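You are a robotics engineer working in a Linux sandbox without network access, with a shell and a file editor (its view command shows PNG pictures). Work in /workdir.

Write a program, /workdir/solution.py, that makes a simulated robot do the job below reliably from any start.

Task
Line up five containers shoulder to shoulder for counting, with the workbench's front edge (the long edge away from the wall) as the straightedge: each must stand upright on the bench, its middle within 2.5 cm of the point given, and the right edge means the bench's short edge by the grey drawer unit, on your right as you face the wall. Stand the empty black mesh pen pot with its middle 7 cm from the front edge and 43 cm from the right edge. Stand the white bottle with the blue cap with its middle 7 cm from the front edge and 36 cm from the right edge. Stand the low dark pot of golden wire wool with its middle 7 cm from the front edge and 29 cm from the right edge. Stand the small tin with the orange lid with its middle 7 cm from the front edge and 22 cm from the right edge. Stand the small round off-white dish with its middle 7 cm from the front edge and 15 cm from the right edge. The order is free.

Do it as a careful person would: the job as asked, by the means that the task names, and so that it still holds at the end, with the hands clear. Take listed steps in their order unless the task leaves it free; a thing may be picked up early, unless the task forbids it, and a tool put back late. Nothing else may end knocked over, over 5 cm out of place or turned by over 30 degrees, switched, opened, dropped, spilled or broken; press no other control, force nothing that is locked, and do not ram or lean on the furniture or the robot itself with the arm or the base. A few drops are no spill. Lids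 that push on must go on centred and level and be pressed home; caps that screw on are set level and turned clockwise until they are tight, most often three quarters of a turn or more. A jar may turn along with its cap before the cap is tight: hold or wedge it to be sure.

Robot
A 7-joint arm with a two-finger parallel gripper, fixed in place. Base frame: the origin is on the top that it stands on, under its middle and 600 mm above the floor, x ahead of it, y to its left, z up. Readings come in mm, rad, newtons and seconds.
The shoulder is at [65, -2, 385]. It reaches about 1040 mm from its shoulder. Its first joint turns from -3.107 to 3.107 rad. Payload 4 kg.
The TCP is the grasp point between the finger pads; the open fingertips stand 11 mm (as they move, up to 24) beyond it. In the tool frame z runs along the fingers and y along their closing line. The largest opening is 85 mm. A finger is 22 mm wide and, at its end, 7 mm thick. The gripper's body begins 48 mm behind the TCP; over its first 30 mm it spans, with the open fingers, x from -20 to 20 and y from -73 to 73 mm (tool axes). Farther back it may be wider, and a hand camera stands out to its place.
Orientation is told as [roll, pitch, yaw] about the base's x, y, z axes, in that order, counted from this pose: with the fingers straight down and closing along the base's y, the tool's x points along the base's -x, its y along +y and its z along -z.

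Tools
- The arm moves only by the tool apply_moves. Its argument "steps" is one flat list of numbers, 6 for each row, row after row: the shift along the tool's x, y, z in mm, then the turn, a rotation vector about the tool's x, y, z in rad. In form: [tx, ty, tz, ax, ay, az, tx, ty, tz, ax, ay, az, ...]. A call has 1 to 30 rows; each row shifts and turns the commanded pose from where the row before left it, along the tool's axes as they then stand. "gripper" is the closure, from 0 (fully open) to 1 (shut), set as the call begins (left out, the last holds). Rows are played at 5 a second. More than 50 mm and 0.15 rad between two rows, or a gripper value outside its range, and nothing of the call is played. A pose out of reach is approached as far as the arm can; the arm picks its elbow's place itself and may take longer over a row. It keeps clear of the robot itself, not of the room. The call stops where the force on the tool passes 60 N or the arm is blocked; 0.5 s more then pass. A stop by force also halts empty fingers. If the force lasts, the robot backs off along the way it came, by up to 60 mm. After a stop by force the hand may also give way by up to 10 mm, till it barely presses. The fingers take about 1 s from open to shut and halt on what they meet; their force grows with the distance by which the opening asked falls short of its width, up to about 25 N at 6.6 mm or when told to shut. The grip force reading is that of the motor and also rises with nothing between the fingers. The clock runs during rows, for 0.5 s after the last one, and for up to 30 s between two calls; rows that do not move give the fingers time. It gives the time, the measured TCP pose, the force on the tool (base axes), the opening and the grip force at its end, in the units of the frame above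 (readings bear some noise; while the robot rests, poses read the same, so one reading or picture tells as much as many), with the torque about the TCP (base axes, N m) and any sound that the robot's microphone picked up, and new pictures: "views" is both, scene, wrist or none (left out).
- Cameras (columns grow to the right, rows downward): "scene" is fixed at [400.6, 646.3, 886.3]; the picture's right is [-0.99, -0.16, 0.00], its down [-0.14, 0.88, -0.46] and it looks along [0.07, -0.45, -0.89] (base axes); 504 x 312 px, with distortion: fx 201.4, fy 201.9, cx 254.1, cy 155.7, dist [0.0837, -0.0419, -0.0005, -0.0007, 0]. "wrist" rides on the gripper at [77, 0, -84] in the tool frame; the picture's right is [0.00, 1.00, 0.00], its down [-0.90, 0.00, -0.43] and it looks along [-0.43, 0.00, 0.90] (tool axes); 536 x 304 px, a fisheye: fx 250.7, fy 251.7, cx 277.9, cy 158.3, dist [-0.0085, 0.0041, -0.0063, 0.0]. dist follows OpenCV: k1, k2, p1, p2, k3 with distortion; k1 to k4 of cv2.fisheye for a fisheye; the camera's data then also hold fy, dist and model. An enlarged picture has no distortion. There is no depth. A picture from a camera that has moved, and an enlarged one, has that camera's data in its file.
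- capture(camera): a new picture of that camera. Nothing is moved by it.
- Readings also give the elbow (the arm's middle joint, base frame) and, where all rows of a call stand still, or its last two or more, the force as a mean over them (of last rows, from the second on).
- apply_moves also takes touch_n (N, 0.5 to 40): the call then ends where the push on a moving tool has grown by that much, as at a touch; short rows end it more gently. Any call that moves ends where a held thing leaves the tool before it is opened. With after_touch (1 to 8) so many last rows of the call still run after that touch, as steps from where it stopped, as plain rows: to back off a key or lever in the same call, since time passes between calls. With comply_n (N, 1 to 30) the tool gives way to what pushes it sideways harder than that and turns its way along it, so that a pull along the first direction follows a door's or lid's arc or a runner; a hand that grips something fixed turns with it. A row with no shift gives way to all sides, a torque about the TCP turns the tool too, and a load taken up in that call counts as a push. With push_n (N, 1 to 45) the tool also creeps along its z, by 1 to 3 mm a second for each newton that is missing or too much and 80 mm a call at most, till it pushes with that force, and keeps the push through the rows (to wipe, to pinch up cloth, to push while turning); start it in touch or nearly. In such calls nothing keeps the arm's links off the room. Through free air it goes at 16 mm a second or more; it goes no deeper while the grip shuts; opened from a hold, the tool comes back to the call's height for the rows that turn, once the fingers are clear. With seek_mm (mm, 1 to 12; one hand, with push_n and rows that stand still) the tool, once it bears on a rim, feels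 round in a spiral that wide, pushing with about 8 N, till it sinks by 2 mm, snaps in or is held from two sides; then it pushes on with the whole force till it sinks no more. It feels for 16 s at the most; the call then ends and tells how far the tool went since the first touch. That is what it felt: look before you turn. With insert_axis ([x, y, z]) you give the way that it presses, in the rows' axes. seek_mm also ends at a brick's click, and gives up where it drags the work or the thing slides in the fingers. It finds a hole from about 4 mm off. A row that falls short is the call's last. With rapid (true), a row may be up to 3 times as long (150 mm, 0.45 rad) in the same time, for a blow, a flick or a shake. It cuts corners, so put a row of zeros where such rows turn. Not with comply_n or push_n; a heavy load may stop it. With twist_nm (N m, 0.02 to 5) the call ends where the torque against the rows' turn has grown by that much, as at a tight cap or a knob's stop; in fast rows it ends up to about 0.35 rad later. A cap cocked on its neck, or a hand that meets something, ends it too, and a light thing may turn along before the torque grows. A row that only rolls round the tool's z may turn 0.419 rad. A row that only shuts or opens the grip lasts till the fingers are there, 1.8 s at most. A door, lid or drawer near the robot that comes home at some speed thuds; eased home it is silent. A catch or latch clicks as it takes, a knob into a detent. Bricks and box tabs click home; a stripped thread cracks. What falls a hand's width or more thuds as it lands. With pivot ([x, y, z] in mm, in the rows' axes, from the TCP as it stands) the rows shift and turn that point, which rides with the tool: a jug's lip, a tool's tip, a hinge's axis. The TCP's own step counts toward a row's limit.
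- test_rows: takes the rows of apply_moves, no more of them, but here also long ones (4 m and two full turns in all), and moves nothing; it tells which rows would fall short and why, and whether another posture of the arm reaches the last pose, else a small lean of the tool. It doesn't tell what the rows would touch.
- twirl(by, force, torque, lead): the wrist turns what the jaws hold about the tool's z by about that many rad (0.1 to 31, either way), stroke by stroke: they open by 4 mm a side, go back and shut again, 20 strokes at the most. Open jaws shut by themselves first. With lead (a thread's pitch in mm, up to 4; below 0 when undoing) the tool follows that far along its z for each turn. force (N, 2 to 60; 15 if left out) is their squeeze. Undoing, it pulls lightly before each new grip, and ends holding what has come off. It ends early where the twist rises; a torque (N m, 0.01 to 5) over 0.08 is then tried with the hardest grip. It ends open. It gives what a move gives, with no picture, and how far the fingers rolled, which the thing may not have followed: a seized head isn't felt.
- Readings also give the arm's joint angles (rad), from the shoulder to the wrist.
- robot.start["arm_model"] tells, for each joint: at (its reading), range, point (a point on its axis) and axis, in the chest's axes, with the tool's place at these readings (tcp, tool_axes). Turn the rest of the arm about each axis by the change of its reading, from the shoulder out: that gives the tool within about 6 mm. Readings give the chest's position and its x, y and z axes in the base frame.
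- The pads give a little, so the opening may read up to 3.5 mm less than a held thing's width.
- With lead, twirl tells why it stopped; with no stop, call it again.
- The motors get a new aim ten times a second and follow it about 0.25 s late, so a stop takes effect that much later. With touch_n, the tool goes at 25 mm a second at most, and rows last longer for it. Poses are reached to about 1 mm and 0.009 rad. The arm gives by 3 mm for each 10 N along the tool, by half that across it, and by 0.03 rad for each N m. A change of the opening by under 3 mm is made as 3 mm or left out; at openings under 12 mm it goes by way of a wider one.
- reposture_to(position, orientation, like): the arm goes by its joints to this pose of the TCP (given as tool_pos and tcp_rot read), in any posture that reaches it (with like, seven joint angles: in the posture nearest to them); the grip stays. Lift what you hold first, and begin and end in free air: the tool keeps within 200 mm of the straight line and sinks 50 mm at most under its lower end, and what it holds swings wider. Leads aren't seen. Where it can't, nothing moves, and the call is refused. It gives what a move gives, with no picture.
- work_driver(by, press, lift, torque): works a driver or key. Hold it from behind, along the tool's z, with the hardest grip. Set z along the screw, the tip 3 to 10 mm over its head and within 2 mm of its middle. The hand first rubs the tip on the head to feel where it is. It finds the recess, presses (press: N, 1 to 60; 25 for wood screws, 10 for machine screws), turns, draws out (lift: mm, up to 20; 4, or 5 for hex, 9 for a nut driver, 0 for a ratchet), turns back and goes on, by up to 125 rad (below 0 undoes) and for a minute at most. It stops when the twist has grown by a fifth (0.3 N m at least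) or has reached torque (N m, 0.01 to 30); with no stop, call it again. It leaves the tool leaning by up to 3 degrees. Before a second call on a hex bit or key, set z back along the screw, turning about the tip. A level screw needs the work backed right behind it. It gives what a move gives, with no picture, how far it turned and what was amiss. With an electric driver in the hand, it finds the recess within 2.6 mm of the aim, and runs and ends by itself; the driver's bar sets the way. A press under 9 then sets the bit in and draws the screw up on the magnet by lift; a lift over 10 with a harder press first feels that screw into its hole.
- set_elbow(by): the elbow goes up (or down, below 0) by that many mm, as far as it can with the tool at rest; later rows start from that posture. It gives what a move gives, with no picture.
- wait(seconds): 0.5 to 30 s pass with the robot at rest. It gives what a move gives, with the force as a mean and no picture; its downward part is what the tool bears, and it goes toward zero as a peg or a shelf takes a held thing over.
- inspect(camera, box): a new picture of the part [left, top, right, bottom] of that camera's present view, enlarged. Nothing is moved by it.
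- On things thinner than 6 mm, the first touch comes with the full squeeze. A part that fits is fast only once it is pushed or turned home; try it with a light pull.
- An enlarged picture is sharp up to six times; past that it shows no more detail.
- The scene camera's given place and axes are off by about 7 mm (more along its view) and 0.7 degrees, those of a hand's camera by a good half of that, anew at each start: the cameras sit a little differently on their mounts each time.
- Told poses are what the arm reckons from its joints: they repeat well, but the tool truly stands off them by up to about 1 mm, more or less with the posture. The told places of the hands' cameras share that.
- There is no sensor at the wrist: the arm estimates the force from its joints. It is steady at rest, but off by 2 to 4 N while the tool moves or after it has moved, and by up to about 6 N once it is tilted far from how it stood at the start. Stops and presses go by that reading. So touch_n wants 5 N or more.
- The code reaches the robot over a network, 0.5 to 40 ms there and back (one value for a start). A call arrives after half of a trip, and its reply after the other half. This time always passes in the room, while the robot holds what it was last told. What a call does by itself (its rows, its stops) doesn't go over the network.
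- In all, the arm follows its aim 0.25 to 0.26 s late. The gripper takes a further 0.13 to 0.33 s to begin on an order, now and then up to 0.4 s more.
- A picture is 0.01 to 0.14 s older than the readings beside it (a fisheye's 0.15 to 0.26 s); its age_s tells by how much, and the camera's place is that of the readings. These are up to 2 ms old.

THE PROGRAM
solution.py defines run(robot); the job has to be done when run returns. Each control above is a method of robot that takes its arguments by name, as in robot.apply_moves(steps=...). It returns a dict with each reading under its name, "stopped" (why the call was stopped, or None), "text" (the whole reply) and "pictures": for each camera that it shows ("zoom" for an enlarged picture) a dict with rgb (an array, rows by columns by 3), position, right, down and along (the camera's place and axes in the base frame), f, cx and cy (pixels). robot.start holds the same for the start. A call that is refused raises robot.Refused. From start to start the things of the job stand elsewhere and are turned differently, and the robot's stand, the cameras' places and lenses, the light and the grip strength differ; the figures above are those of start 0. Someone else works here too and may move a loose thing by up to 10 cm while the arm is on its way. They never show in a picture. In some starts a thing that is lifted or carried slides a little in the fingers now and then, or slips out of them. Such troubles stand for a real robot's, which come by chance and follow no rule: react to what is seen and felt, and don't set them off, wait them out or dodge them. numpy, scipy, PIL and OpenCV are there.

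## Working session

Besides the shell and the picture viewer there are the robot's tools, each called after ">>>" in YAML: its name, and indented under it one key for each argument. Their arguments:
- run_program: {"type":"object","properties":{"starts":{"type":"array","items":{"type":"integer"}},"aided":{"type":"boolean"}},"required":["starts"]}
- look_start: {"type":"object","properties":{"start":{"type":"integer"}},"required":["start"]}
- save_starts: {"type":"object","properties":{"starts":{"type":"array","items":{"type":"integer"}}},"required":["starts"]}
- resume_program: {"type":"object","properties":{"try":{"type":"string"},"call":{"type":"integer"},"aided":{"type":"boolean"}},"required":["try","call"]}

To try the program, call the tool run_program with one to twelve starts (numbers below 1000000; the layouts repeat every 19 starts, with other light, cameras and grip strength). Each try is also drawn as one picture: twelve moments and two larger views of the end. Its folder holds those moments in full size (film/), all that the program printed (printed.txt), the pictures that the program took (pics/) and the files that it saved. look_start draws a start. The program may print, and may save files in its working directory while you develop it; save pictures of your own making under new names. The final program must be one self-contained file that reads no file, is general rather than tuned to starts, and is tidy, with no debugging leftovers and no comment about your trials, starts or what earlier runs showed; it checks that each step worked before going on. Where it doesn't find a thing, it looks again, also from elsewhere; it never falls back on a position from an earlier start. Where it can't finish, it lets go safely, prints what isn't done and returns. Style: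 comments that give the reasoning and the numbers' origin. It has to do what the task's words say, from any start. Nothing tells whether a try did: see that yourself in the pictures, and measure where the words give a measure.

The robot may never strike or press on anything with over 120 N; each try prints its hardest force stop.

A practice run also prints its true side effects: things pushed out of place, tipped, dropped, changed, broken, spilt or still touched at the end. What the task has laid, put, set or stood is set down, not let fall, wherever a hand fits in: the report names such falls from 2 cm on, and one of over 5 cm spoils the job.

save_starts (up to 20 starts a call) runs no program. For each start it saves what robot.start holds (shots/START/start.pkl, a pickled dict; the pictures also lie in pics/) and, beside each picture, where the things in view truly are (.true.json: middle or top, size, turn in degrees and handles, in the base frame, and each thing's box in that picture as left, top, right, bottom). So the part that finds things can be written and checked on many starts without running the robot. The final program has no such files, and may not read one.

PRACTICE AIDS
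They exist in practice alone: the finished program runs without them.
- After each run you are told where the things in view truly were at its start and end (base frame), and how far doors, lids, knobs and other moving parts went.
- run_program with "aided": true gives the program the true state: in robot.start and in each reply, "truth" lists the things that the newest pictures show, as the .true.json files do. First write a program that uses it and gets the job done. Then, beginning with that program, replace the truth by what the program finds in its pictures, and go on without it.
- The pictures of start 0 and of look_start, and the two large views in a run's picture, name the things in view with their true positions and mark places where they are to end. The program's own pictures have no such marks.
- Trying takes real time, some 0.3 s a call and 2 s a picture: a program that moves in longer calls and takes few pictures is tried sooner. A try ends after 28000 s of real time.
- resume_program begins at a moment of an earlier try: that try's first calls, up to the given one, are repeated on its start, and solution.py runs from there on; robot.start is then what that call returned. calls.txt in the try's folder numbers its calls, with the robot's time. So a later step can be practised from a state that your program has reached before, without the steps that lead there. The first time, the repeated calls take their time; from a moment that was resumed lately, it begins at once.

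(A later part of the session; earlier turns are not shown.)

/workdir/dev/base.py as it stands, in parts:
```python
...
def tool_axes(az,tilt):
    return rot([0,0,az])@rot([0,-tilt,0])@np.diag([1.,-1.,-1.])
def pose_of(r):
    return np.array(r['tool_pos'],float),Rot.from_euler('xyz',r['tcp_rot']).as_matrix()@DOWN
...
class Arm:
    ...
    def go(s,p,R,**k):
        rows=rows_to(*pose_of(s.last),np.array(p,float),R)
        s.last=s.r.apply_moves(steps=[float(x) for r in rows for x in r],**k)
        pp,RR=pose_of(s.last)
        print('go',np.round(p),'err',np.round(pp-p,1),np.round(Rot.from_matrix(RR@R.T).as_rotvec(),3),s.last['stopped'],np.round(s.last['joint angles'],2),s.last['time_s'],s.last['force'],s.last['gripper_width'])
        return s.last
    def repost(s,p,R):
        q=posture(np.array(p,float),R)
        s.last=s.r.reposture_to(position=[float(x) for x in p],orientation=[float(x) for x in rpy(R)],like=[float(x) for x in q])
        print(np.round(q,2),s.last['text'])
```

View /workdir/pics/z.png

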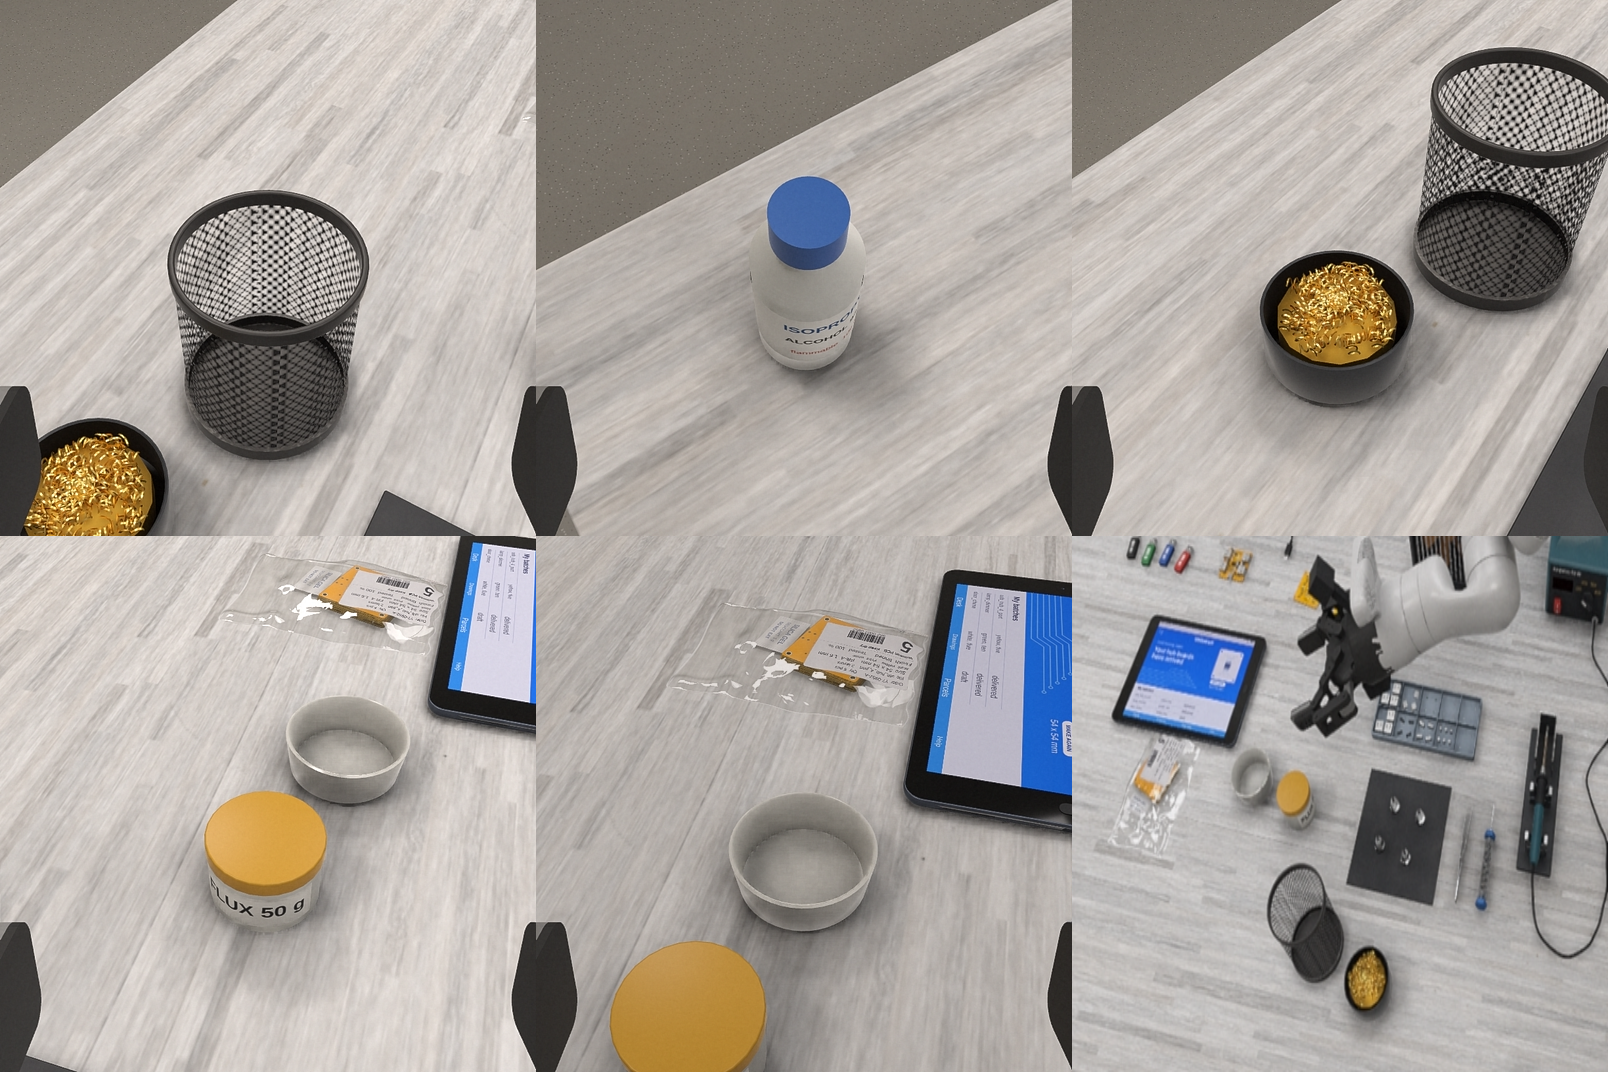

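View /workdir/pics/w.png

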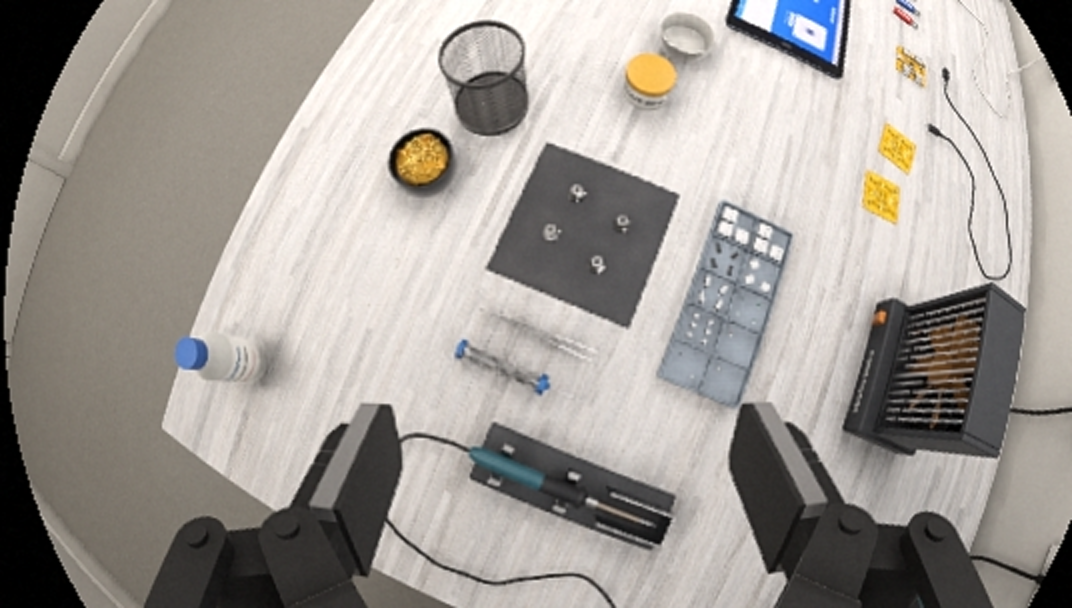

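```bash
cd /workdir; cat dev/base.py > solution.py; cat >> solution.py <<'EOF'
def run(robot):
    a=Arm(robot)
    log=[]
    def keep(r): log.append({k:v for k,v in r.items()})
    a.repost([480,200,520],tool_axes(0.4,0.6))
    sc=robot.start['pictures']['scene']
    def zoom(half=75):
        p,R=pose_of(a.last);c=p-R[:,2]*90-sc['position']
        x=sc['cx']+sc['f']*(c@sc['right'])/(c@sc['along']);y=sc['cy']+sc['f']*(c@sc['down'])/(c@sc['along'])
        r=robot.inspect(camera='scene',box=[int(x-half),int(y-half),int(x+half),int(y+half)]);r=dict(r);r['pose']=(p,R);keep(r)
    # x-z plane facing the camera
    al=np.array(sc['along'])
    z=np.array([1.,0,0]);z-=al*(z@al);z/=np.linalg.norm(z)
    for y in (al,):
        R=np.column_stack([np.cross(y,z),y,z])
        a.go([560,400,480],R);zoom()
        a.go([560,400,480],R,gripper=0.4);a.last=robot.wait(seconds=1);zoom()
    x=-al;R=np.column_stack([x,np.cross(z,x),z])
    a.go([560,400,480],R);zoom()
    a.go([560,400,480],R,gripper=0);a.last=robot.wait(seconds=1);zoom()
    a.go([480,450,420],tool_axes(0.4,0.6))
    keep(robot.inspect(camera='wrist',box=[130,170,260,300]))
    keep(robot.inspect(camera='wrist',box=[320,170,450,300]))
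    pickle.dump(log,open('log.pkl','wb'))
EOF
```

```text
(no output)
```

>>> run_program:
  starts: [0]

```text
start 0: the program ran to its end; ended at 23 s after 14 calls; force stops 0; side effects: none; picture: runs/004_start0/film.png
truly, at the start (base frame, mm): pen pot middle [747.0, 389.0, 209.0], turned -9.0 degrees; workbench middle [1100.0, 120.0, -220.0], turned 180.0 degrees; alcohol bottle middle [386.0, 518.0, 215.0], turned 0.0 degrees; tip cleaner pot middle [650.0, 420.0, 175.0], turned 180.0 degrees; sealed tin of flux middle [832.0, 240.0, 179.0], turned -88.0 degrees; alcohol dish middle [922.0, 221.0, 173.0], turned -160.0 degrees; lid middle [386.0, 518.0, 266.0], turned 0.0 degrees; iron cord middle [329.0, 151.0, 166.0]; soldering iron middle [415.0, 165.0, 194.0], turned -90.0 degrees; tube of solder wire middle [495.0, 242.0, 169.0], turned -90.0 degrees; iron rest middle [415.0, 155.0, 182.0], turned -90.0 degrees
truly, at the end (base frame, mm): pen pot middle [747.0, 389.0, 209.0], turned -9.0 degrees; workbench middle [1100.0, 120.0, -220.0], turned 180.0 degrees; alcohol bottle middle [386.0, 518.0, 215.0], turned 0.0 degrees; tip cleaner pot middle [650.0, 420.0, 175.0], turned 180.0 degrees; sealed tin of flux middle [832.0, 240.0, 179.0], turned -88.0 degrees; alcohol dish middle [922.0, 221.0, 173.0], turned -160.0 degrees; lid middle [386.0, 518.0, 266.0], turned 0.0 degrees; brass wool middle [650.0, 420.0, 178.0], turned 180.0 degrees; tweezers leaf middle [536.0, 254.0, 165.0], turned to -0.0 degrees (shut 0.0, open 4.0); tweezers middle [541.0, 245.0, 165.0], turned -90.0 degrees; magnetic post middle [632.0, 270.0, 173.0], turned 180.0 degrees; soldering iron middle [415.0, 165.0, 194.0], turned -90.0 degrees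; magnetic post middle [620.0, 217.0, 173.0], turned 180.0 degrees; magnetic post middle [680.0, 262.0, 173.0], turned 180.0 degrees; steel holder plate middle [650.0, 240.0, 162.0], turned 180.0 degrees; iron rest middle [415.0, 155.0, 182.0], turned -90.0 degrees
truly, parts that move: tweezers leaf turns from 0 (shut) to 4 (open) degrees: -0 at the start, -0 to -0 on the way, -0 at the end
[ 0.47 -0.05  0.    1.72  0.05  0.88 -0.09] time_s: 6.2
tool_pos: [480.5, 199.6, 520.1]
tcp_rot: [0.004, 0.595, -2.74]
force: [-0.2, -0.6, 1.2]
torque: [0.1, 0.15, 0.3]
gripper_width: 85.0
gripper_force: 0.0
joint angles: [0.442, -0.049, -0.023, 1.712, 0.049, 0.885, -0.084]
elbow: [43.0, -13.9, 805.0]
chest position: [-0.1, 0.0, 384.9]
chest axes: [[1.0, 0.0, 0.0], [0.0, 1.0, 0.0], [0.0, 0.0, 1.0]]
go [560 400 480] err [-1.4 -4.5  3.2] [-0.024  0.019  0.023] None [ 0.39  1.09 -1.29  1.89  2.59  2.05 -3.06] 11.7 [1.3, 1.6, 1.2] 85.0
go [560 400 480] err [ 0.3 -2.7  2.6] [-0.026  0.017  0.024] None [ 0.39  1.1  -1.28  1.89  2.59  2.04 -3.06] 12.9 [0.8, 1.1, 1.9] 51.1
go [560 400 480] err [-0.1  0.4  0.2] [-0.005 -0.004 -0.003] None [ 0.65  0.8  -0.72  1.86  2.23  1.74 -1.9 ] 17.5 [-0.1, 1.8, 1.6] 51.1
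go [560 400 480] err [ 0.  -0.7  0.2] [ 0.003  0.006 -0.002] None [ 0.64  0.79 -0.72  1.86  2.22  1.74 -1.9 ] 18.8 [0.6, 1.3, 2.3] 85.0
go [480 450 420] err [-0.1  0.3 -0.6] [ 0.003 -0.006  0.001] None [ 0.29  0.73 -1.3   1.47  1.3   1.27 -1.31] 22.5 [1.8, 0.0, 2.7] 85.0
```

```bash
cd /workdir/dev; cat > ov.py <<'EOF'
from base import *
log=pickle.load(open('../runs/004_start0/log.pkl','rb'))
def proj(c,P):
    d=P-c['position'];z=d@c['along'];return np.stack([c['cx']+c['f']*(d@c['right'])/z,c['cy']+c['f']*(d@c['down'])/z],-1)
out=[]
for k,r in enumerate(log[:4]):
    c=r['pictures']['zoom'];im=c['rgb'][...,::-1].copy();p,R=r['pose']
    im=(255*(im/255.)**0.6).astype(np.uint8)
    s=1.5;im=cv2.resize(im,None,fx=s,fy=s,interpolation=cv2.INTER_CUBIC)
    for a in range(-100,121,20):
        for z in range(-260,41,20):
            P=np.array([a,0,z]) if k<2 else np.array([0,a,z])
            u=proj(c,p+R@P)*s
            cv2.circle(im,tuple(int(v) for v in u),3 if a%100==0 and z%100==0 else 1,(0,0,255) if a==0 or z==0 else (0,255,0),-1)
    out.append(im);print(im.shape)
cv2.imwrite('../pics/z.png',np.hstack([out[1],out[3]]))
cv2.imwrite('../pics/w.png',np.hstack([r['pictures']['zoom']['rgb'][...,::-1] for r in log[4:]]))
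EOF
python3 ov.py
```

```text
(470, 756, 3)
(470, 756, 3)
(470, 756, 3)
(470, 756, 3)
```

View /workdir/pics/z.png

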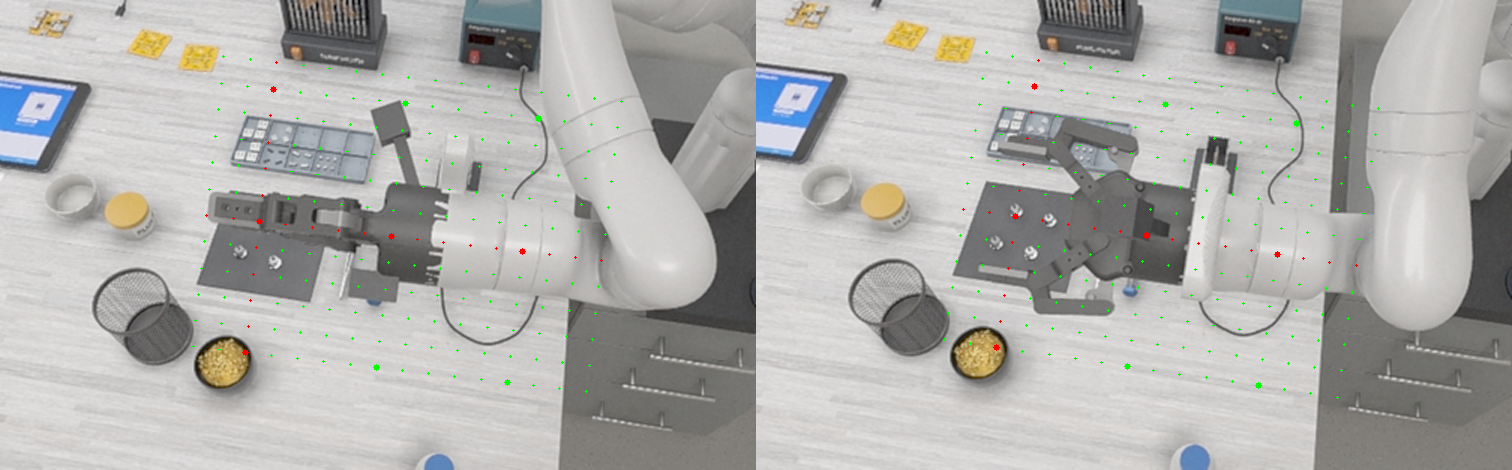

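View /workdir/pics/w.png

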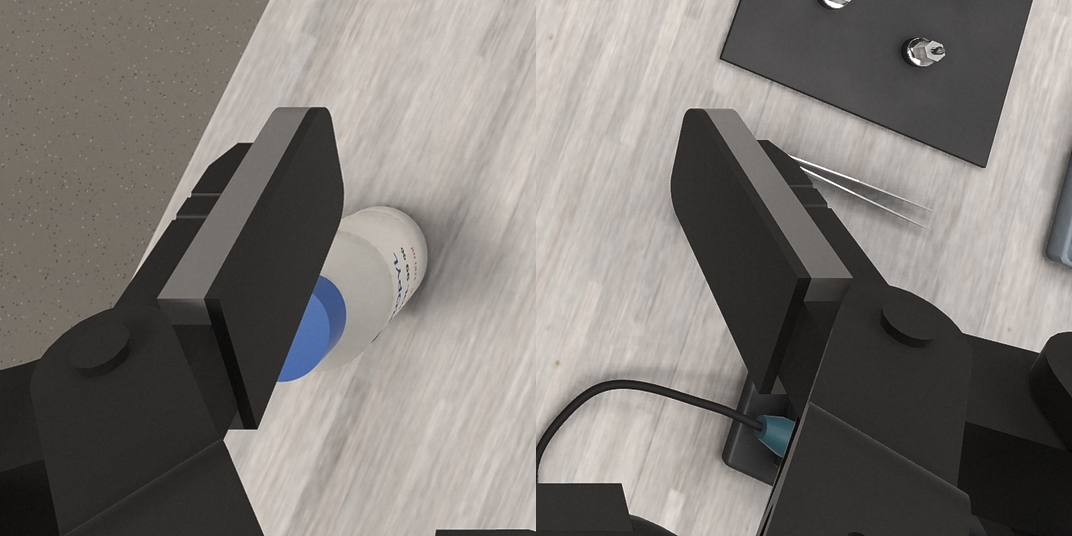

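```bash
cd /workdir; cat > dev/aided1.py <<'EOF'
import numpy as np, cv2, pickle
from scipy.spatial.transform import Rotation as Rot
DOWN=np.diag([-1.,1.,-1.])
BZ=160.
def rot(v): return Rot.from_rotvec(v).as_matrix()
def tool_axes(az,tilt):
    az,tilt=np.broadcast_arrays(az,tilt)
    ca,sa,ct,st=np.cos(az),np.sin(az),np.cos(tilt),np.sin(tilt)
    return np.stack([np.stack([ca*ct,sa,ca*st],-1),np.stack([sa*ct,-ca,sa*st],-1),np.stack([st,0*st,-ct],-1)],-2)
def pose_of(r):
    return np.array(r['tool_pos'],float),Rot.from_euler('xyz',r['tcp_rot']).as_matrix()@DOWN
def rpy(R): return Rot.from_matrix(R@DOWN).as_euler('xyz')
SH=np.array([60.,0,385.]);L1=420.8;L2=314.3;L3=309.5
def posture(p,R):
    w=p-L3*R[:,2]-SH;d=np.linalg.norm(w)
    if d>L1+L2: return None
    q1=np.arctan2(w[1],w[0]);q4=np.arccos((d*d-L1*L1-L2*L2)/(2*L1*L2))
    q2=np.arccos(w[2]/d)-np.arctan2(L2*np.sin(q4),L1+L2*np.cos(q4))
    M=(rot([0,0,q1])@rot([0,q2+q4,0])).T@R@np.diag([-1.,-1,1])
    a,b,c=Rot.from_matrix(M).as_euler('ZYZ')
    if abs(a)>np.pi/2: a-=np.sign(a)*np.pi;b=-b;c-=np.sign(c)*np.pi
    return np.array([q1,q2,0,q4,-a,b,-c])
def rows_to(p0,R0,p1,R1,step=45.,turn=0.14):
    rv=Rot.from_matrix(R0.T@R1).as_rotvec()
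    n=int(max(1,np.ceil(np.linalg.norm(p1-p0)/step),np.ceil(np.linalg.norm(rv)/turn)))
    out=[];R=R0
    for i in range(n):
        out.append(list(R.T@(p1-p0)/n)+list(rv/n));R=R@rot(rv/n)
    return out
class Arm:
    def __init__(s,robot): s.r=robot;s.last=robot.start;s.log=[]
    def go(s,tag,W,step=45,turn=0.14,**k):
        p0,R0=pose_of(s.last);rows=[]
        for w in W:
            p,R=np.array(w[:3],float),tool_axes(w[3],w[4])
            rows+=rows_to(p0,R0,p,R,step,turn);p0,R0=p,R
        for i in range(0,len(rows),30):
            s.last=s.r.apply_moves(steps=[float(x) for r in rows[i:i+30] for x in r],**k)
            if s.last['stopped']: break
        pp,RR=pose_of(s.last)
        print(tag,np.round(p),'err',np.round(pp-p,1),np.round(Rot.from_matrix(RR@R.T).as_rotvec(),3),s.last['stopped'],np.round(s.last['joint angles'],1),s.last['time_s'],s.last['force'],s.last['gripper_width'],s.last['gripper_force'],[k for k in s.last if k not in s.r.start])
        if s.last['stopped']: print(s.last['text'])
        return s.last
    def repost(s,w):
        p,R=np.array(w[:3],float),tool_axes(w[3],w[4])
        q=posture(p,R)
        s.last=s.r.reposture_to(position=[float(x) for x in p],orientation=[float(x) for x in rpy(R)],like=[float(x) for x in q])
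    def grip(s,g):
        s.last=s.r.apply_moves(steps=[0.]*6,gripper=g)
        print('grip',g,s.last['gripper_width'],s.last['gripper_force'],s.last['time_s'],s.last['force'])
    def shot(s,tag,name=None):
        r=s.r.capture(camera='wrist')
        s.T={t['name']:t for t in r['truth']}
        s.log.append(dict(tag=tag,name=name,pic=r['pictures']['wrist'],truth=r['truth'],pose=pose_of(s.last),width=s.last['gripper_width']))
        if name:
            t=s.T[name];print('   ',tag,name,t['centre'],t['tilt'],t['foot_top_z'])
            return np.array(t['centre'][:2])
K={'pen pot':(40,98,88,430),'alcohol bottle':(23,114,60,360),'tip cleaner pot':(34,30,23,290),'sealed tin of flux':(27,38,28,220),'alcohol dish':(33,25,23,150)}
def reach(p,az,tilt): return np.linalg.norm(p-L3*tool_axes(az,tilt)[:,2]-SH)
def run(robot):
    a=Arm(robot)
    try: job(a,robot)
    finally: pickle.dump(a.log,open('log.pkl','wb'))
def job(a,robot):
    a.shot('start')
    def sv(az,r,z,t): return [60+r*np.cos(az),r*np.sin(az),z,az,t]
    a.repost(sv(0.2,420,520,0.35));a.shot('survey')
    for w in [sv(0.2,520,520,0.95)]:
        a.go('sv',[w]);a.shot('survey')
    b=a.T['workbench'];yaw=np.radians(b['yaw']-180)
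    eu=np.array([np.cos(yaw),np.sin(yaw)]);ev=np.array([np.sin(yaw),-np.cos(yaw)])
    corner=np.array(b['centre'][:2])-850*eu-500*ev
    for u,v,t in [(560,520,0.8),(560,220,0.8),(200,150,0.55)]:
        xy=corner+u*eu+v*ev;az=np.arctan2(xy[1],xy[0]-60)
        a.go('sv',[[*xy,460,az,t]]);a.shot('survey')
    for name in ['alcohol bottle','pen pot','tip cleaner pot','sealed tin of flux','alcohol dish']:
        r,H,h,u=K[name];g=corner+u*eu+70*ev
        c=np.array(a.T[name]['centre'][:2])
        for k in range(4):
            az=np.arctan2(c[1],c[0]-60);az2=yaw+(0.5 if name=='pen pot' else 0.2)
            P=np.array([*c,BZ+h]);G=np.array([*g,BZ+h])
            for tilt in np.radians(np.arange(50 if H>50 else 30,76,2.5)):
                if reach(P+[0,0,30],az,tilt)<718 and reach(P,az,tilt)<718 and reach(G+[0,0,30],az2,tilt)<718: break
            z=tool_axes(az,tilt)[:,2]
            look=P-75*z+[0,0,35 if H>50 else 25]
            p0,R0=pose_of(a.last)
            if k==0: a.go('over',[[look[0],look[1],BZ+190,az,tilt]]);a.shot('over',name)
            a.go('look',[[*look,az,tilt]])
            c2=a.shot('look',name)
            if np.linalg.norm(c2-c)<2: break
            print('MOVED',c,c2);c=c2
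            a.go('up',[[look[0],look[1],BZ+190,az,tilt]])
        print('tilt',np.degrees(tilt))
        ent=P-45*z
        if name=='pen pot': ent=P-55*np.array([np.cos(az),np.sin(az),0])
        a.go('entry',[[*ent,az,tilt]])
        a.go('in',[[*P,az,tilt]],step=5,touch_n=8)
        c2=a.shot('at',name)
        if np.linalg.norm(c2-c)>3: print('MOVED LATE')
        a.grip(1);a.shot('gripped',name)
        a.go('lift',[[*(P+[0,0,35]),az,tilt]],step=12);a.shot('lifted',name)
        via=corner+u*eu+(190 if H<35 or r==27 else 70)*ev
        a.go('carry',[[*via,BZ+h+35,az2,tilt],[*g,BZ+h+35,az2,tilt]],step=30,turn=0.1);c3=a.shot('carried',name)
        if a.last['gripper_width']<r: 
            print('LOST');a.grip(0);a.go('up',[[*pose_of(a.last)[0][:2],BZ+200,az2,tilt]]);a.shot('lost',name);continue
        a.go('down',[[*g,BZ+h+12,az2,tilt]],step=12)
        a.go('touch',[[*g,BZ+h-5,az2,tilt]],step=1.5,touch_n=6)
        a.shot('touch',name)
        a.grip(0);a.shot('released',name)
        p0,_=pose_of(a.last);z=tool_axes(az2,tilt)[:,2]
        back=p0-60*z if name!='pen pot' else p0-60*np.array([np.cos(az2),np.sin(az2),0])+[0,0,20]
        a.go('out',[[*back,az2,tilt]],step=15)
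        a.go('out',[[*(back+[0,0,40]),az2,tilt]]);c4=a.shot('placed',name);print('RESULT',name,c4-g)
        a.go('up',[[back[0],back[1],BZ+190,az2,tilt]])
    xy=corner+260*eu+140*ev;az=np.arctan2(xy[1],xy[0]-60)
    a.go('sv',[[*xy,400,az,0.6]]);a.shot('final')
EOF
cp dev/aided1.py solution.py
```

```text
(no output)
```

>>> run_program:
  starts: [0,4]
  aided: true

```text
start 0: the program ran to its end; ended at 135 s after 123 calls; force stops 0; side effects: none; picture: runs/005_start0/film.png
truly, at the start (base frame, mm): pen pot middle [747.0, 389.0, 209.0], turned -9.0 degrees; workbench middle [1100.0, 120.0, -220.0], turned 180.0 degrees; alcohol bottle middle [386.0, 518.0, 215.0], turned 0.0 degrees; tip cleaner pot middle [650.0, 420.0, 175.0], turned 180.0 degrees; sealed tin of flux middle [832.0, 240.0, 179.0], turned -88.0 degrees; alcohol dish middle [922.0, 221.0, 173.0], turned -160.0 degrees; lid middle [386.0, 518.0, 266.0], turned 0.0 degrees; iron cord middle [329.0, 151.0, 166.0]; soldering iron middle [415.0, 165.0, 194.0], turned -90.0 degrees; tube of solder wire middle [495.0, 242.0, 169.0], turned -90.0 degrees; iron rest middle [415.0, 155.0, 182.0], turned -90.0 degrees
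truly, at the end (base frame, mm): pen pot middle [681.0, 549.0, 209.0], turned -12.0 degrees; workbench middle [1100.0, 120.0, -220.0], turned 180.0 degrees; alcohol bottle middle [609.0, 551.0, 215.0], turned -39.0 degrees; tip cleaner pot middle [540.0, 549.0, 175.0], turned 156.0 degrees; sealed tin of flux middle [471.0, 550.0, 179.0], turned -94.0 degrees; alcohol dish middle [401.0, 550.0, 173.0], turned -163.0 degrees; lid middle [609.0, 551.0, 266.0], turned -39.0 degrees; brass wool middle [540.0, 549.0, 178.0], turned 156.0 degrees; tube of solder wire middle [495.0, 242.0, 169.0], turned -90.0 degrees; magnetic post middle [632.0, 270.0, 173.0], turned 180.0 degrees; magnetic post middle [680.0, 262.0, 173.0], turned 180.0 degrees; steel holder plate middle [650.0, 240.0, 162.0], turned 180.0 degrees; soldering iron middle [415.0, 165.0, 194.0], turned -90.0 degrees; magnetic post middle [668.0, 210.0, 173.0], turned 180.0 degrees; iron rest middle [415.0, 155.0, 182.0], turned -90.0 degrees; iron cord middle [329.0, 151.0, 166.0]
truly, parts that move: fan rotor turns from 0 (shut) to 360 (open) degrees: -0 at the start, -0 to -0 on the way, -0 at the end; heat dial turns from -60 (shut) to 60 (open) degrees: -60 at the start, -60 to -60 on the way, -60 at the end; station power switch turns from -12 (shut) to 12 (open) degrees: -12 at the start, -12 to -12 on the way, -12 at the end; tweezers leaf turns from 0 (shut) to 4 (open) degrees: -0 at the start, -0 to -0 on the way, -0 at the end; tablet home key slides from 0 (shut) to 1 (open) mm: -0 at the start, -0 to -0 on the way, -0 at the end; fan switch turns from -12 (shut) to 12 (open) degrees: -12 at the start, -12 to -12 on the way, -12 at the end
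8.3 [0.4, 1.0, -0.9] 64.7 24.7 ["joints allow a turn about the tool's z of"]
    lifted alcohol dish [923.0, 221.0, 206.0] 0 [193.0, 219.0]
carry [400. 550. 218.] err [ 0.9  0.4 -0.5] [ 0.003 -0.     0.001] None [ 1.9  1.1  1.2  1.5 -0.8  0.7 -0.4] 123.7 [0.5, 0.9, -0.1] 64.7 24.8 ["joints allow a turn about the tool's z of"]
    carried alcohol dish [401.0, 550.0, 206.0] 0 [193.0, 219.0]
down [400. 550. 195.] err [-0.2 -0.8  0. ] [ 0.003 -0.    -0.   ] None [ 1.8  1.1  1.2  1.5 -0.9  0.7 -0.4] 124.8 [0.0, -0.4, 1.3] 64.7 24.7 ["joints allow a turn about the tool's z of"]
touch [400. 550. 178.] err [0.2 0.6 6.3] [-0.001 -0.003 -0.001] stopped in row 12: the force on the tool changed by as much as was asked; the commanded pose now lies on the row's line, as far along as the tool got [ 1.8  1.2  1.2  1.5 -0.9  0.7 -0.4] 127.7 [-1.3, -2.4, 1.3] 64.7 25.0 ["joints allow a turn about the tool's z of", 'stopped in row 12']
time_s: 127.7
tool_pos: [400.2, 550.6, 184.3]
tcp_rot: [0.002, 0.614, -2.941]
force: [-1.3, -2.4, 1.3]
torque: [0.21, 0.1, 0.43]
gripper_width: 64.7
gripper_force: 25.0
joint angles: [1.843, 1.166, 1.185, 1.522, -0.859, 0.658, -0.438]
elbow: [-34.9, 376.8, 544.9]
joints allow a turn about the tool's z of: [1.222, -4.887]
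chest position: [-0.1, 0.0, 384.9]
chest axes: [[1.0, 0.0, 0.0], [0.0, 1.0, 0.0], [0.0, 0.0, 1.0]]
stopped in row 12: the force on the tool changed by as much as was asked; the commanded pose now lies on the row's line, as far along as the tool got
    touch alcohol dish [401.0, 550.0, 173.0] 0 [160.0, 185.0]
grip 0 85.0 0.0 129.1 [-1.0, -2.1, 0.9]
    released alcohol dish [401.0, 550.0, 173.0] 0 [160.0, 185.0]
out [366. 544. 233.] err [-0.5  0.4  0.4] [-0.005  0.003  0.002] None [ 1.9  1.   1.2  1.6 -0.6  0.7 -0.6] 130.9 [1.6, -0.3, 1.8] 85.0 0.1 ["joints allow a turn about the tool's z of"]
out [366. 544. 273.] err [ 0.1 -0.7  0.3] [ 0.005  0.001 -0.005] None [ 1.9  1.   1.2  1.5 -0.5  0.7 -0.6] 131.6 [1.0, -0.6, 1.2] 85.0 0.1 ["joints allow a turn about the tool's z of"]
    placed alcohol dish [401.0, 550.0, 173.0] 0 [160.0, 185.0]
RESULT alcohol dish [1. 0.]
up [366. 544. 350.] err [-0.1  0.4 -0.3] [-0.004 -0.003  0.005] None [ 1.9  0.9  1.2  1.4 -0.4  0.9 -0.6] 132.8 [-0.5, -1.1, 1.2] 85.0 0.0 ["joints allow a turn about the tool's z of"]
sv [510. 480. 400.] err [-1.3  0.6 -0.3] [-0.004 -0.002  0.   ] None [ 1.   0.5  0.4  1.5 -0.3  0.6  0.2] 135.1 [1.8, -2.1, 1.5] 85.0 0.1 ["joints allow a turn about the tool's z of"]

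start 4: the program ran to its end; ended at 133 s after 123 calls; force stops 0; side effects: none; picture: runs/005_start4/film.png
truly, at the start (base frame, mm): pen pot middle [808.0, 391.0, 209.0], turned -88.0 degrees; workbench middle [1150.0, 120.0, -220.0], turned 180.0 degrees; alcohol bottle middle [547.0, 459.0, 215.0], turned 164.0 degrees; tip cleaner pot middle [700.0, 420.0, 175.0], turned 180.0 degrees; sealed tin of flux middle [996.0, 348.0, 179.0], turned 90.0 degrees; alcohol dish middle [901.0, 57.0, 173.0], turned 172.0 degrees; heat dial middle [413.0, -120.0, 204.0], turned to -60.0 degrees (shut -60.0, open 60.0); soldering station middle [435.0, -190.0, 204.0], turned 180.0 degrees; station power switch middle [470.0, -123.0, 184.0], turned to -12.0 degrees (shut -12.0, open 12.0); fan rotor middle [690.0, -129.0, 264.0], turned to -0.0 degrees (shut 0.0, open 360.0); soldering station plug middle [530.0, -388.0, 330.0], turned 180.0 degrees; fume fan middle [690.0, -135.0, 246.0], turned 180.0 degrees; soldering station cord middle [507.0, -338.0, 197.0]; fume fan plug middle [730.0, -388.0, 330.0], turned 180.0 degrees; iron rest middle [465.0, 155.0, 182.0], turned -90.0 degrees; soldering iron middle [465.0, 165.0, 194.0], turned -90.0 degrees
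truly, at the end (base frame, mm): pen pot middle [732.0, 551.0, 209.0], turned -87.0 degrees; workbench middle [1150.0, 120.0, -220.0], turned 180.0 degrees; alcohol bottle middle [660.0, 549.0, 215.0], turned 137.0 degrees; tip cleaner pot middle [591.0, 550.0, 175.0], turned 158.0 degrees; sealed tin of flux middle [520.0, 550.0, 179.0], turned 81.0 degrees; alcohol dish middle [451.0, 550.0, 173.0], turned 179.0 degrees; lid middle [660.0, 549.0, 266.0], turned 137.0 degrees; brass wool middle [591.0, 550.0, 178.0], turned 158.0 degrees; tube of solder wire middle [545.0, 242.0, 169.0], turned -90.0 degrees; tweezers leaf middle [586.0, 254.0, 165.0], turned to -0.0 degrees (shut 0.0, open 4.0); magnetic post middle [682.0, 270.0, 173.0], turned 180.0 degrees; magnetic post middle [730.0, 262.0, 173.0], turned 180.0 degrees; steel holder plate middle [700.0, 240.0, 162.0], turned 180.0 degrees; soldering iron middle [465.0, 165.0, 194.0], turned -90.0 degrees; magnetic post middle [718.0, 210.0, 173.0], turned 180.0 degrees; iron rest middle [465.0, 155.0, 182.0], turned -90.0 degrees
truly, parts that move: heat dial turns from -60 (shut) to 60 (open) degrees: -60 at the start, -60 to -60 on the way, -60 at the end; station power switch turns from -12 (shut) to 12 (open) degrees: -12 at the start, -12 to -12 on the way, -12 at the end; fan rotor turns from 0 (shut) to 360 (open) degrees: -0 at the start, -0 to -0 on the way, -0 at the end; tweezers leaf turns from 0 (shut) to 4 (open) degrees: -0 at the start, -0 to -0 on the way, -0 at the end; tablet home key slides from 0 (shut) to 1 (open) mm: -0 at the start, -0 to -0 on the way, -0 at the end; fan switch turns from -12 (shut) to 12 (open) degrees: -12 at the start, -12 to -12 on the way, -12 at the end
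  -1.   2.8] 116.7 [1.1, 0.4, -0.5] 65.6 41.6 ["joints allow a turn about the tool's z of"]
    lifted alcohol dish [902.0, 58.0, 205.0] 0 [193.0, 218.0]
carry [450. 550. 218.] err [-0.2 -1.6 -1.1] [-0.011 -0.001  0.001] None [ 0.7  1.  -0.9  1.3 -1.8 -1.2  1.4] 122.1 [0.8, 0.1, 0.0] 65.6 41.6 ["joints allow a turn about the tool's z of"]
    carried alcohol dish [450.0, 548.0, 206.0] 1 [192.0, 219.0]
down [450. 550. 195.] err [-0.8 -0.2 -0.2] [0.006 0.002 0.002] None [ 0.7  1.1 -0.9  1.3 -1.7 -1.1  1.4] 123.1 [1.6, 0.7, 1.2] 65.6 41.0 ["joints allow a turn about the tool's z of"]
touch [450. 550. 178.] err [-0.3  0.3  5.9] [-0.     0.002  0.001] stopped in row 12: the force on the tool changed by as much as was asked; the commanded pose now lies on the row's line, as far along as the tool got [ 0.7  1.1 -0.8  1.3 -1.7 -1.1  1.4] 126.3 [0.7, -0.1, 1.8] 65.6 42.2 ["joints allow a turn about the tool's z of", 'stopped in row 12']
time_s: 126.3
tool_pos: [449.7, 550.3, 183.9]
tcp_rot: [0.0, 0.522, -2.941]
force: [0.7, -0.1, 1.8]
torque: [-0.25, 0.28, 0.03]
gripper_width: 65.6
gripper_force: 42.2
joint angles: [0.735, 1.068, -0.843, 1.34, -1.73, -1.124, 1.384]
elbow: [336.9, 240.0, 591.9]
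joints allow a turn about the tool's z of: [5.061, -1.571]
chest position: [0.3, 0.0, 384.6]
chest axes: [[1.0, 0.0, 0.0], [0.0, 1.0, 0.0], [0.0, 0.0, 1.0]]
stopped in row 12: the force on the tool changed by as much as was asked; the commanded pose now lies on the row's line, as far along as the tool got
    touch alcohol dish [451.0, 550.0, 173.0] 0 [160.0, 186.0]
grip 0 84.8 0.1 127.9 [0.9, 0.2, 1.1]
    released alcohol dish [451.0, 550.0, 173.0] 0 [160.0, 185.0]
out [420. 544. 236.] err [ 0.1 -0.4 -0.1] [ 0.001 -0.     0.003] None [ 0.7  1.  -0.9  1.4 -1.8 -1.2  1.4] 129.3 [0.9, -0.4, 1.5] 84.8 0.1 ["joints allow a turn about the tool's z of"]
out [420. 544. 276.] err [0.9 0.2 0. ] [-0.     0.001 -0.004] None [ 0.7  0.9 -0.9  1.3 -1.9 -1.2  1.5] 130.0 [1.6, 0.4, 0.7] 84.8 0.0 ["joints allow a turn about the tool's z of"]
    placed alcohol dish [451.0, 550.0, 173.0] 0 [160.0, 185.0]
RESULT alcohol dish [1. 0.]
up [420. 544. 350.] err [-1.5 -0.1 -0.3] [-0.001 -0.001  0.005] None [ 0.7  0.8 -1.   1.2 -1.9 -1.4  1.6] 131.0 [0.2, -0.4, 0.6] 84.8 0.1 ["joints allow a turn about the tool's z of"]
sv [560. 480. 400.] err [-0.6  0.   0. ] [ 0.    -0.001 -0.005] None [ 0.2  0.9 -1.3  1.3 -1.9 -1.1  2.4] 133.4 [0.5, 0.5, 1.1] 84.8 0.1 ["joints allow a turn about the tool's z of"]
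```

```bash
cd /workdir/runs; for s in 4; do grep -E "^(grip|tilt|MOVED|LOST|RESULT|in |carry|lift |    (lifted|carried|gripped))" 005_start$s/printed.txt | sed 's/\["joints.*//' | cut -c1-170; done; grep -E "^(grip 1|tilt|MOVED|LOST)" 005_start0/printed.txt; cd ../dev; cat > mont.py <<'EOF'
import sys,pickle,cv2,numpy as np
log=pickle.load(open(sys.argv[1]+'/log.pkl','rb'))
tags=sys.argv[2].split(',');n=int(sys.argv[3]) if len(sys.argv)>3 else 3
ims=[]
for e in log:
    if e['tag'] in tags:
        im=e['pic']['rgb'][...,::-1].copy();cv2.putText(im,e['tag'],(5,15),0,0.5,(0,0,255),1);ims.append(im)
while len(ims)%n: ims.append(ims[0]*0)
cv2.imwrite('/workdir/pics/z.png',np.vstack([np.hstack(ims[i:i+n]) for i in range(0,len(ims),n)]))
EOF
python3 mont.py ../runs/005_start4 look,at,carried
```

```text
tilt 50.0
in [547. 459. 220.] err [ 0.2 -1.  -0.5] [ 0.002 -0.    -0.001] None [ 0.7  0.7 -0.1  1.9 -0.1 -0.4  0.1] 22.6 [0.6, 1.1, 0.7] 85.2 0.1 
grip 1 45.6 39.7 24.9 [0.7, 1.3, 1.8]
    gripped alcohol bottle [548.0, 459.0, 215.0] 0 [160.0, 270.0]
lift [547. 459. 255.] err [-0.1 -0.4  0. ] [ 0.002 -0.     0.001] None [ 0.7  0.7 -0.1  1.9 -0.1 -0.3  0.1] 26.0 [-0.2, -0.1, -1.0] 45.6 40.0 
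    lifted alcohol bottle [547.0, 459.0, 250.0] 0 [195.0, 305.0]
carry [660. 550. 255.] err [0.3 0.5 0. ] [ 0.    -0.001  0.001] None [ 1.4  1.2  1.1  1.1 -0.7  0.5 -0.4] 28.2 [1.9, 1.5, 0.6] 45.6 40.1 
    carried alcohol bottle [662.0, 550.0, 251.0] 0 [196.0, 306.0]
grip 0 85.2 0.0 34.1 [0.8, 0.7, 2.0]
RESULT alcohol bottle [ 2. -1.]
tilt 50.0
in [808. 391. 248.] err [-0.4  0.8 -1.8] [-0.003 -0.002  0.003] None [ 0.5  1.   0.1  1.2 -0.7  0.1  0.6] 43.8 [-0.2, 1.3, 0.6] 85.2 0.1 
grip 1 79.6 42.2 45.7 [1.2, 1.3, 0.8]
    gripped pen pot [808.0, 392.0, 209.0] 0 [160.0, 258.0]
lift [808. 391. 283.] err [-0.7 -0.1 -0.8] [-0.004 -0.     0.003] None [ 0.6  0.9  0.2  1.2 -0.6  0.2  0.5] 46.9 [1.0, 1.8, -0.9] 79.6 41.7 
    lifted pen pot [808.0, 391.0, 244.0] 0 [195.0, 293.0]
carry [730. 550. 283.] err [0.2 0.4 1.3] [ 0.    -0.004 -0.002] None [ 1.   1.   0.6  1.  -0.7  0.3  0.1] 49.0 [0.2, 0.9, 0.3] 79.6 41.5 
    carried pen pot [731.0, 550.0, 246.0] 0 [197.0, 295.0]
gripper_width: 79.6
gripper_force: 41.3
grip 0 85.2 0.0 53.3 [0.6, 2.0, 3.0]
RESULT pen pot [2. 1.]
tilt 29.999999999999996
in [700. 420. 183.] err [-1.3  0.1 -0.6] [ 0.001  0.003 -0.005] None [ 0.8  1.   0.4  1.2 -0.7  0.5  0.5] 62.7 [0.6, 0.1, 0.5] 85.2 0.2 
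grip 1 67.6 41.8 64.6 [0.2, 1.1, 4.2]
    gripped tip cleaner pot [700.0, 420.0, 175.0] 0 [160.0, 190.0]
lift [700. 420. 218.] err [-0.3 -0.3 -0.5] [-0.003  0.002  0.001] None [ 0.8  1.   0.5  1.2 -0.6  0.6  0.4] 65.8 [1.8, 0.6, -2.3] 67.6 42.3 
    lifted tip cleaner pot [701.0, 420.0, 209.0] 0 [194.0, 224.0]
carry [590. 550. 218.] err [ 0.7  0.3 -1.1] [ 0.001 -0.003 -0.002] None [ 1.3  1.1  0.9  1.  -0.6  0.8 -0.4] 68.1 [1.1, 1.2, -0.7] 67.6 41.4 
    carried tip cleaner pot [592.0, 550.0, 209.0] 0 [194.0, 225.0]
gripper_width: 67.6
gripper_force: 41.9
grip 0 84.8 0.0 73.4 [0.9, 0.4, 2.0]
RESULT tip cleaner pot [1. 0.]
tilt 67.5
in [996. 348. 188.] err [ 0.7 -0.2 -0.1] [-0.001  0.002 -0.003] None [ 0.4  1.5  0.1  0.4 -0.6  0.   0.5] 84.7 [2.0, 1.0, 1.7] 84.8 0.1 
grip 1 53.6 41.1 86.8 [1.7, 0.9, 1.7]
    gripped sealed tin of flux [996.0, 348.0, 179.0] 0 [160.0, 198.0]
lift [996. 348. 223.] err [ 1.  -0.3  4.9] [-0.     0.002 -0.002] None [ 0.4  1.4  0.1  0.5 -0.6  0.1  0.5] 88.8 [2.3, 2.0, 0.7] 53.6 41.1 
    lifted sealed tin of flux [997.0, 348.0, 219.0] 0 [200.0, 238.0]
carry [520. 550. 223.] err [-0.1  0.3 -6.1] [-0.001 -0.002 -0.   ] None [ 1.   1.1 -0.4  1.6 -1.2 -1.2  0.7] 94.6 [0.6, 1.2, 0.8] 53.6 41.8 
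    carried sealed tin of flux [520.0, 550.0, 208.0] 0 [189.0, 228.0]
grip 0 85.2 0.1 100.3 [0.6, 0.5, 2.2]
RESULT sealed tin of flux [0. 0.]
tilt 29.999999999999996
in [901.  57. 183.] err [-0.6  0.3  0.7] [ 0.    -0.001  0.006] None [-0.2  1.3 -1.   0.7 -1.9 -0.9  2.7] 113.5 [0.1, -0.1, 0.9] 85.2 0.0 
grip 1 65.6 41.8 115.5 [0.1, -0.3, 1.2]
    gripped alcohol dish [901.0, 57.0, 173.0] 0 [160.0, 185.0]
lift [901.  57. 218.] err [ 0.1  1.1 -1.2] [ 0.    -0.    -0.003] None [-0.2  1.3 -1.   0.6 -2.  -1.   2.8] 116.7 [1.1, 0.4, -0.5] 65.6 41.6 
    lifted alcohol dish [902.0, 58.0, 205.0] 0 [193.0, 218.0]
carry [450. 550. 218.] err [-0.2 -1.6 -1.1] [-0.011 -0.001  0.001] None [ 0.7  1.  -0.9  1.3 -1.8 -1.2  1.4] 122.1 [0.8, 0.1, 0.0] 65.6 41.6 
    carried alcohol dish [450.0, 548.0, 206.0] 1 [192.0, 219.0]
gripper_width: 65.6
gripper_force: 42.2
grip 0 84.8 0.1 127.9 [0.9, 0.2, 1.1]
RESULT alcohol dish [1. 0.]
tilt 50.0
grip 1 45.2 24.3 24.1 [-0.3, -0.4, 4.7]
tilt 50.0
grip 1 78.8 24.6 45.4 [-0.6, -2.1, -0.3]
tilt 29.999999999999996
grip 1 67.9 24.6 66.7 [1.5, -0.9, 0.8]
tilt 29.999999999999996
grip 1 53.0 24.9 90.9 [0.6, -0.4, 1.2]
tilt 35.0
grip 1 64.7 24.7 117.1 [0.0, -0.8, 2.1]
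```

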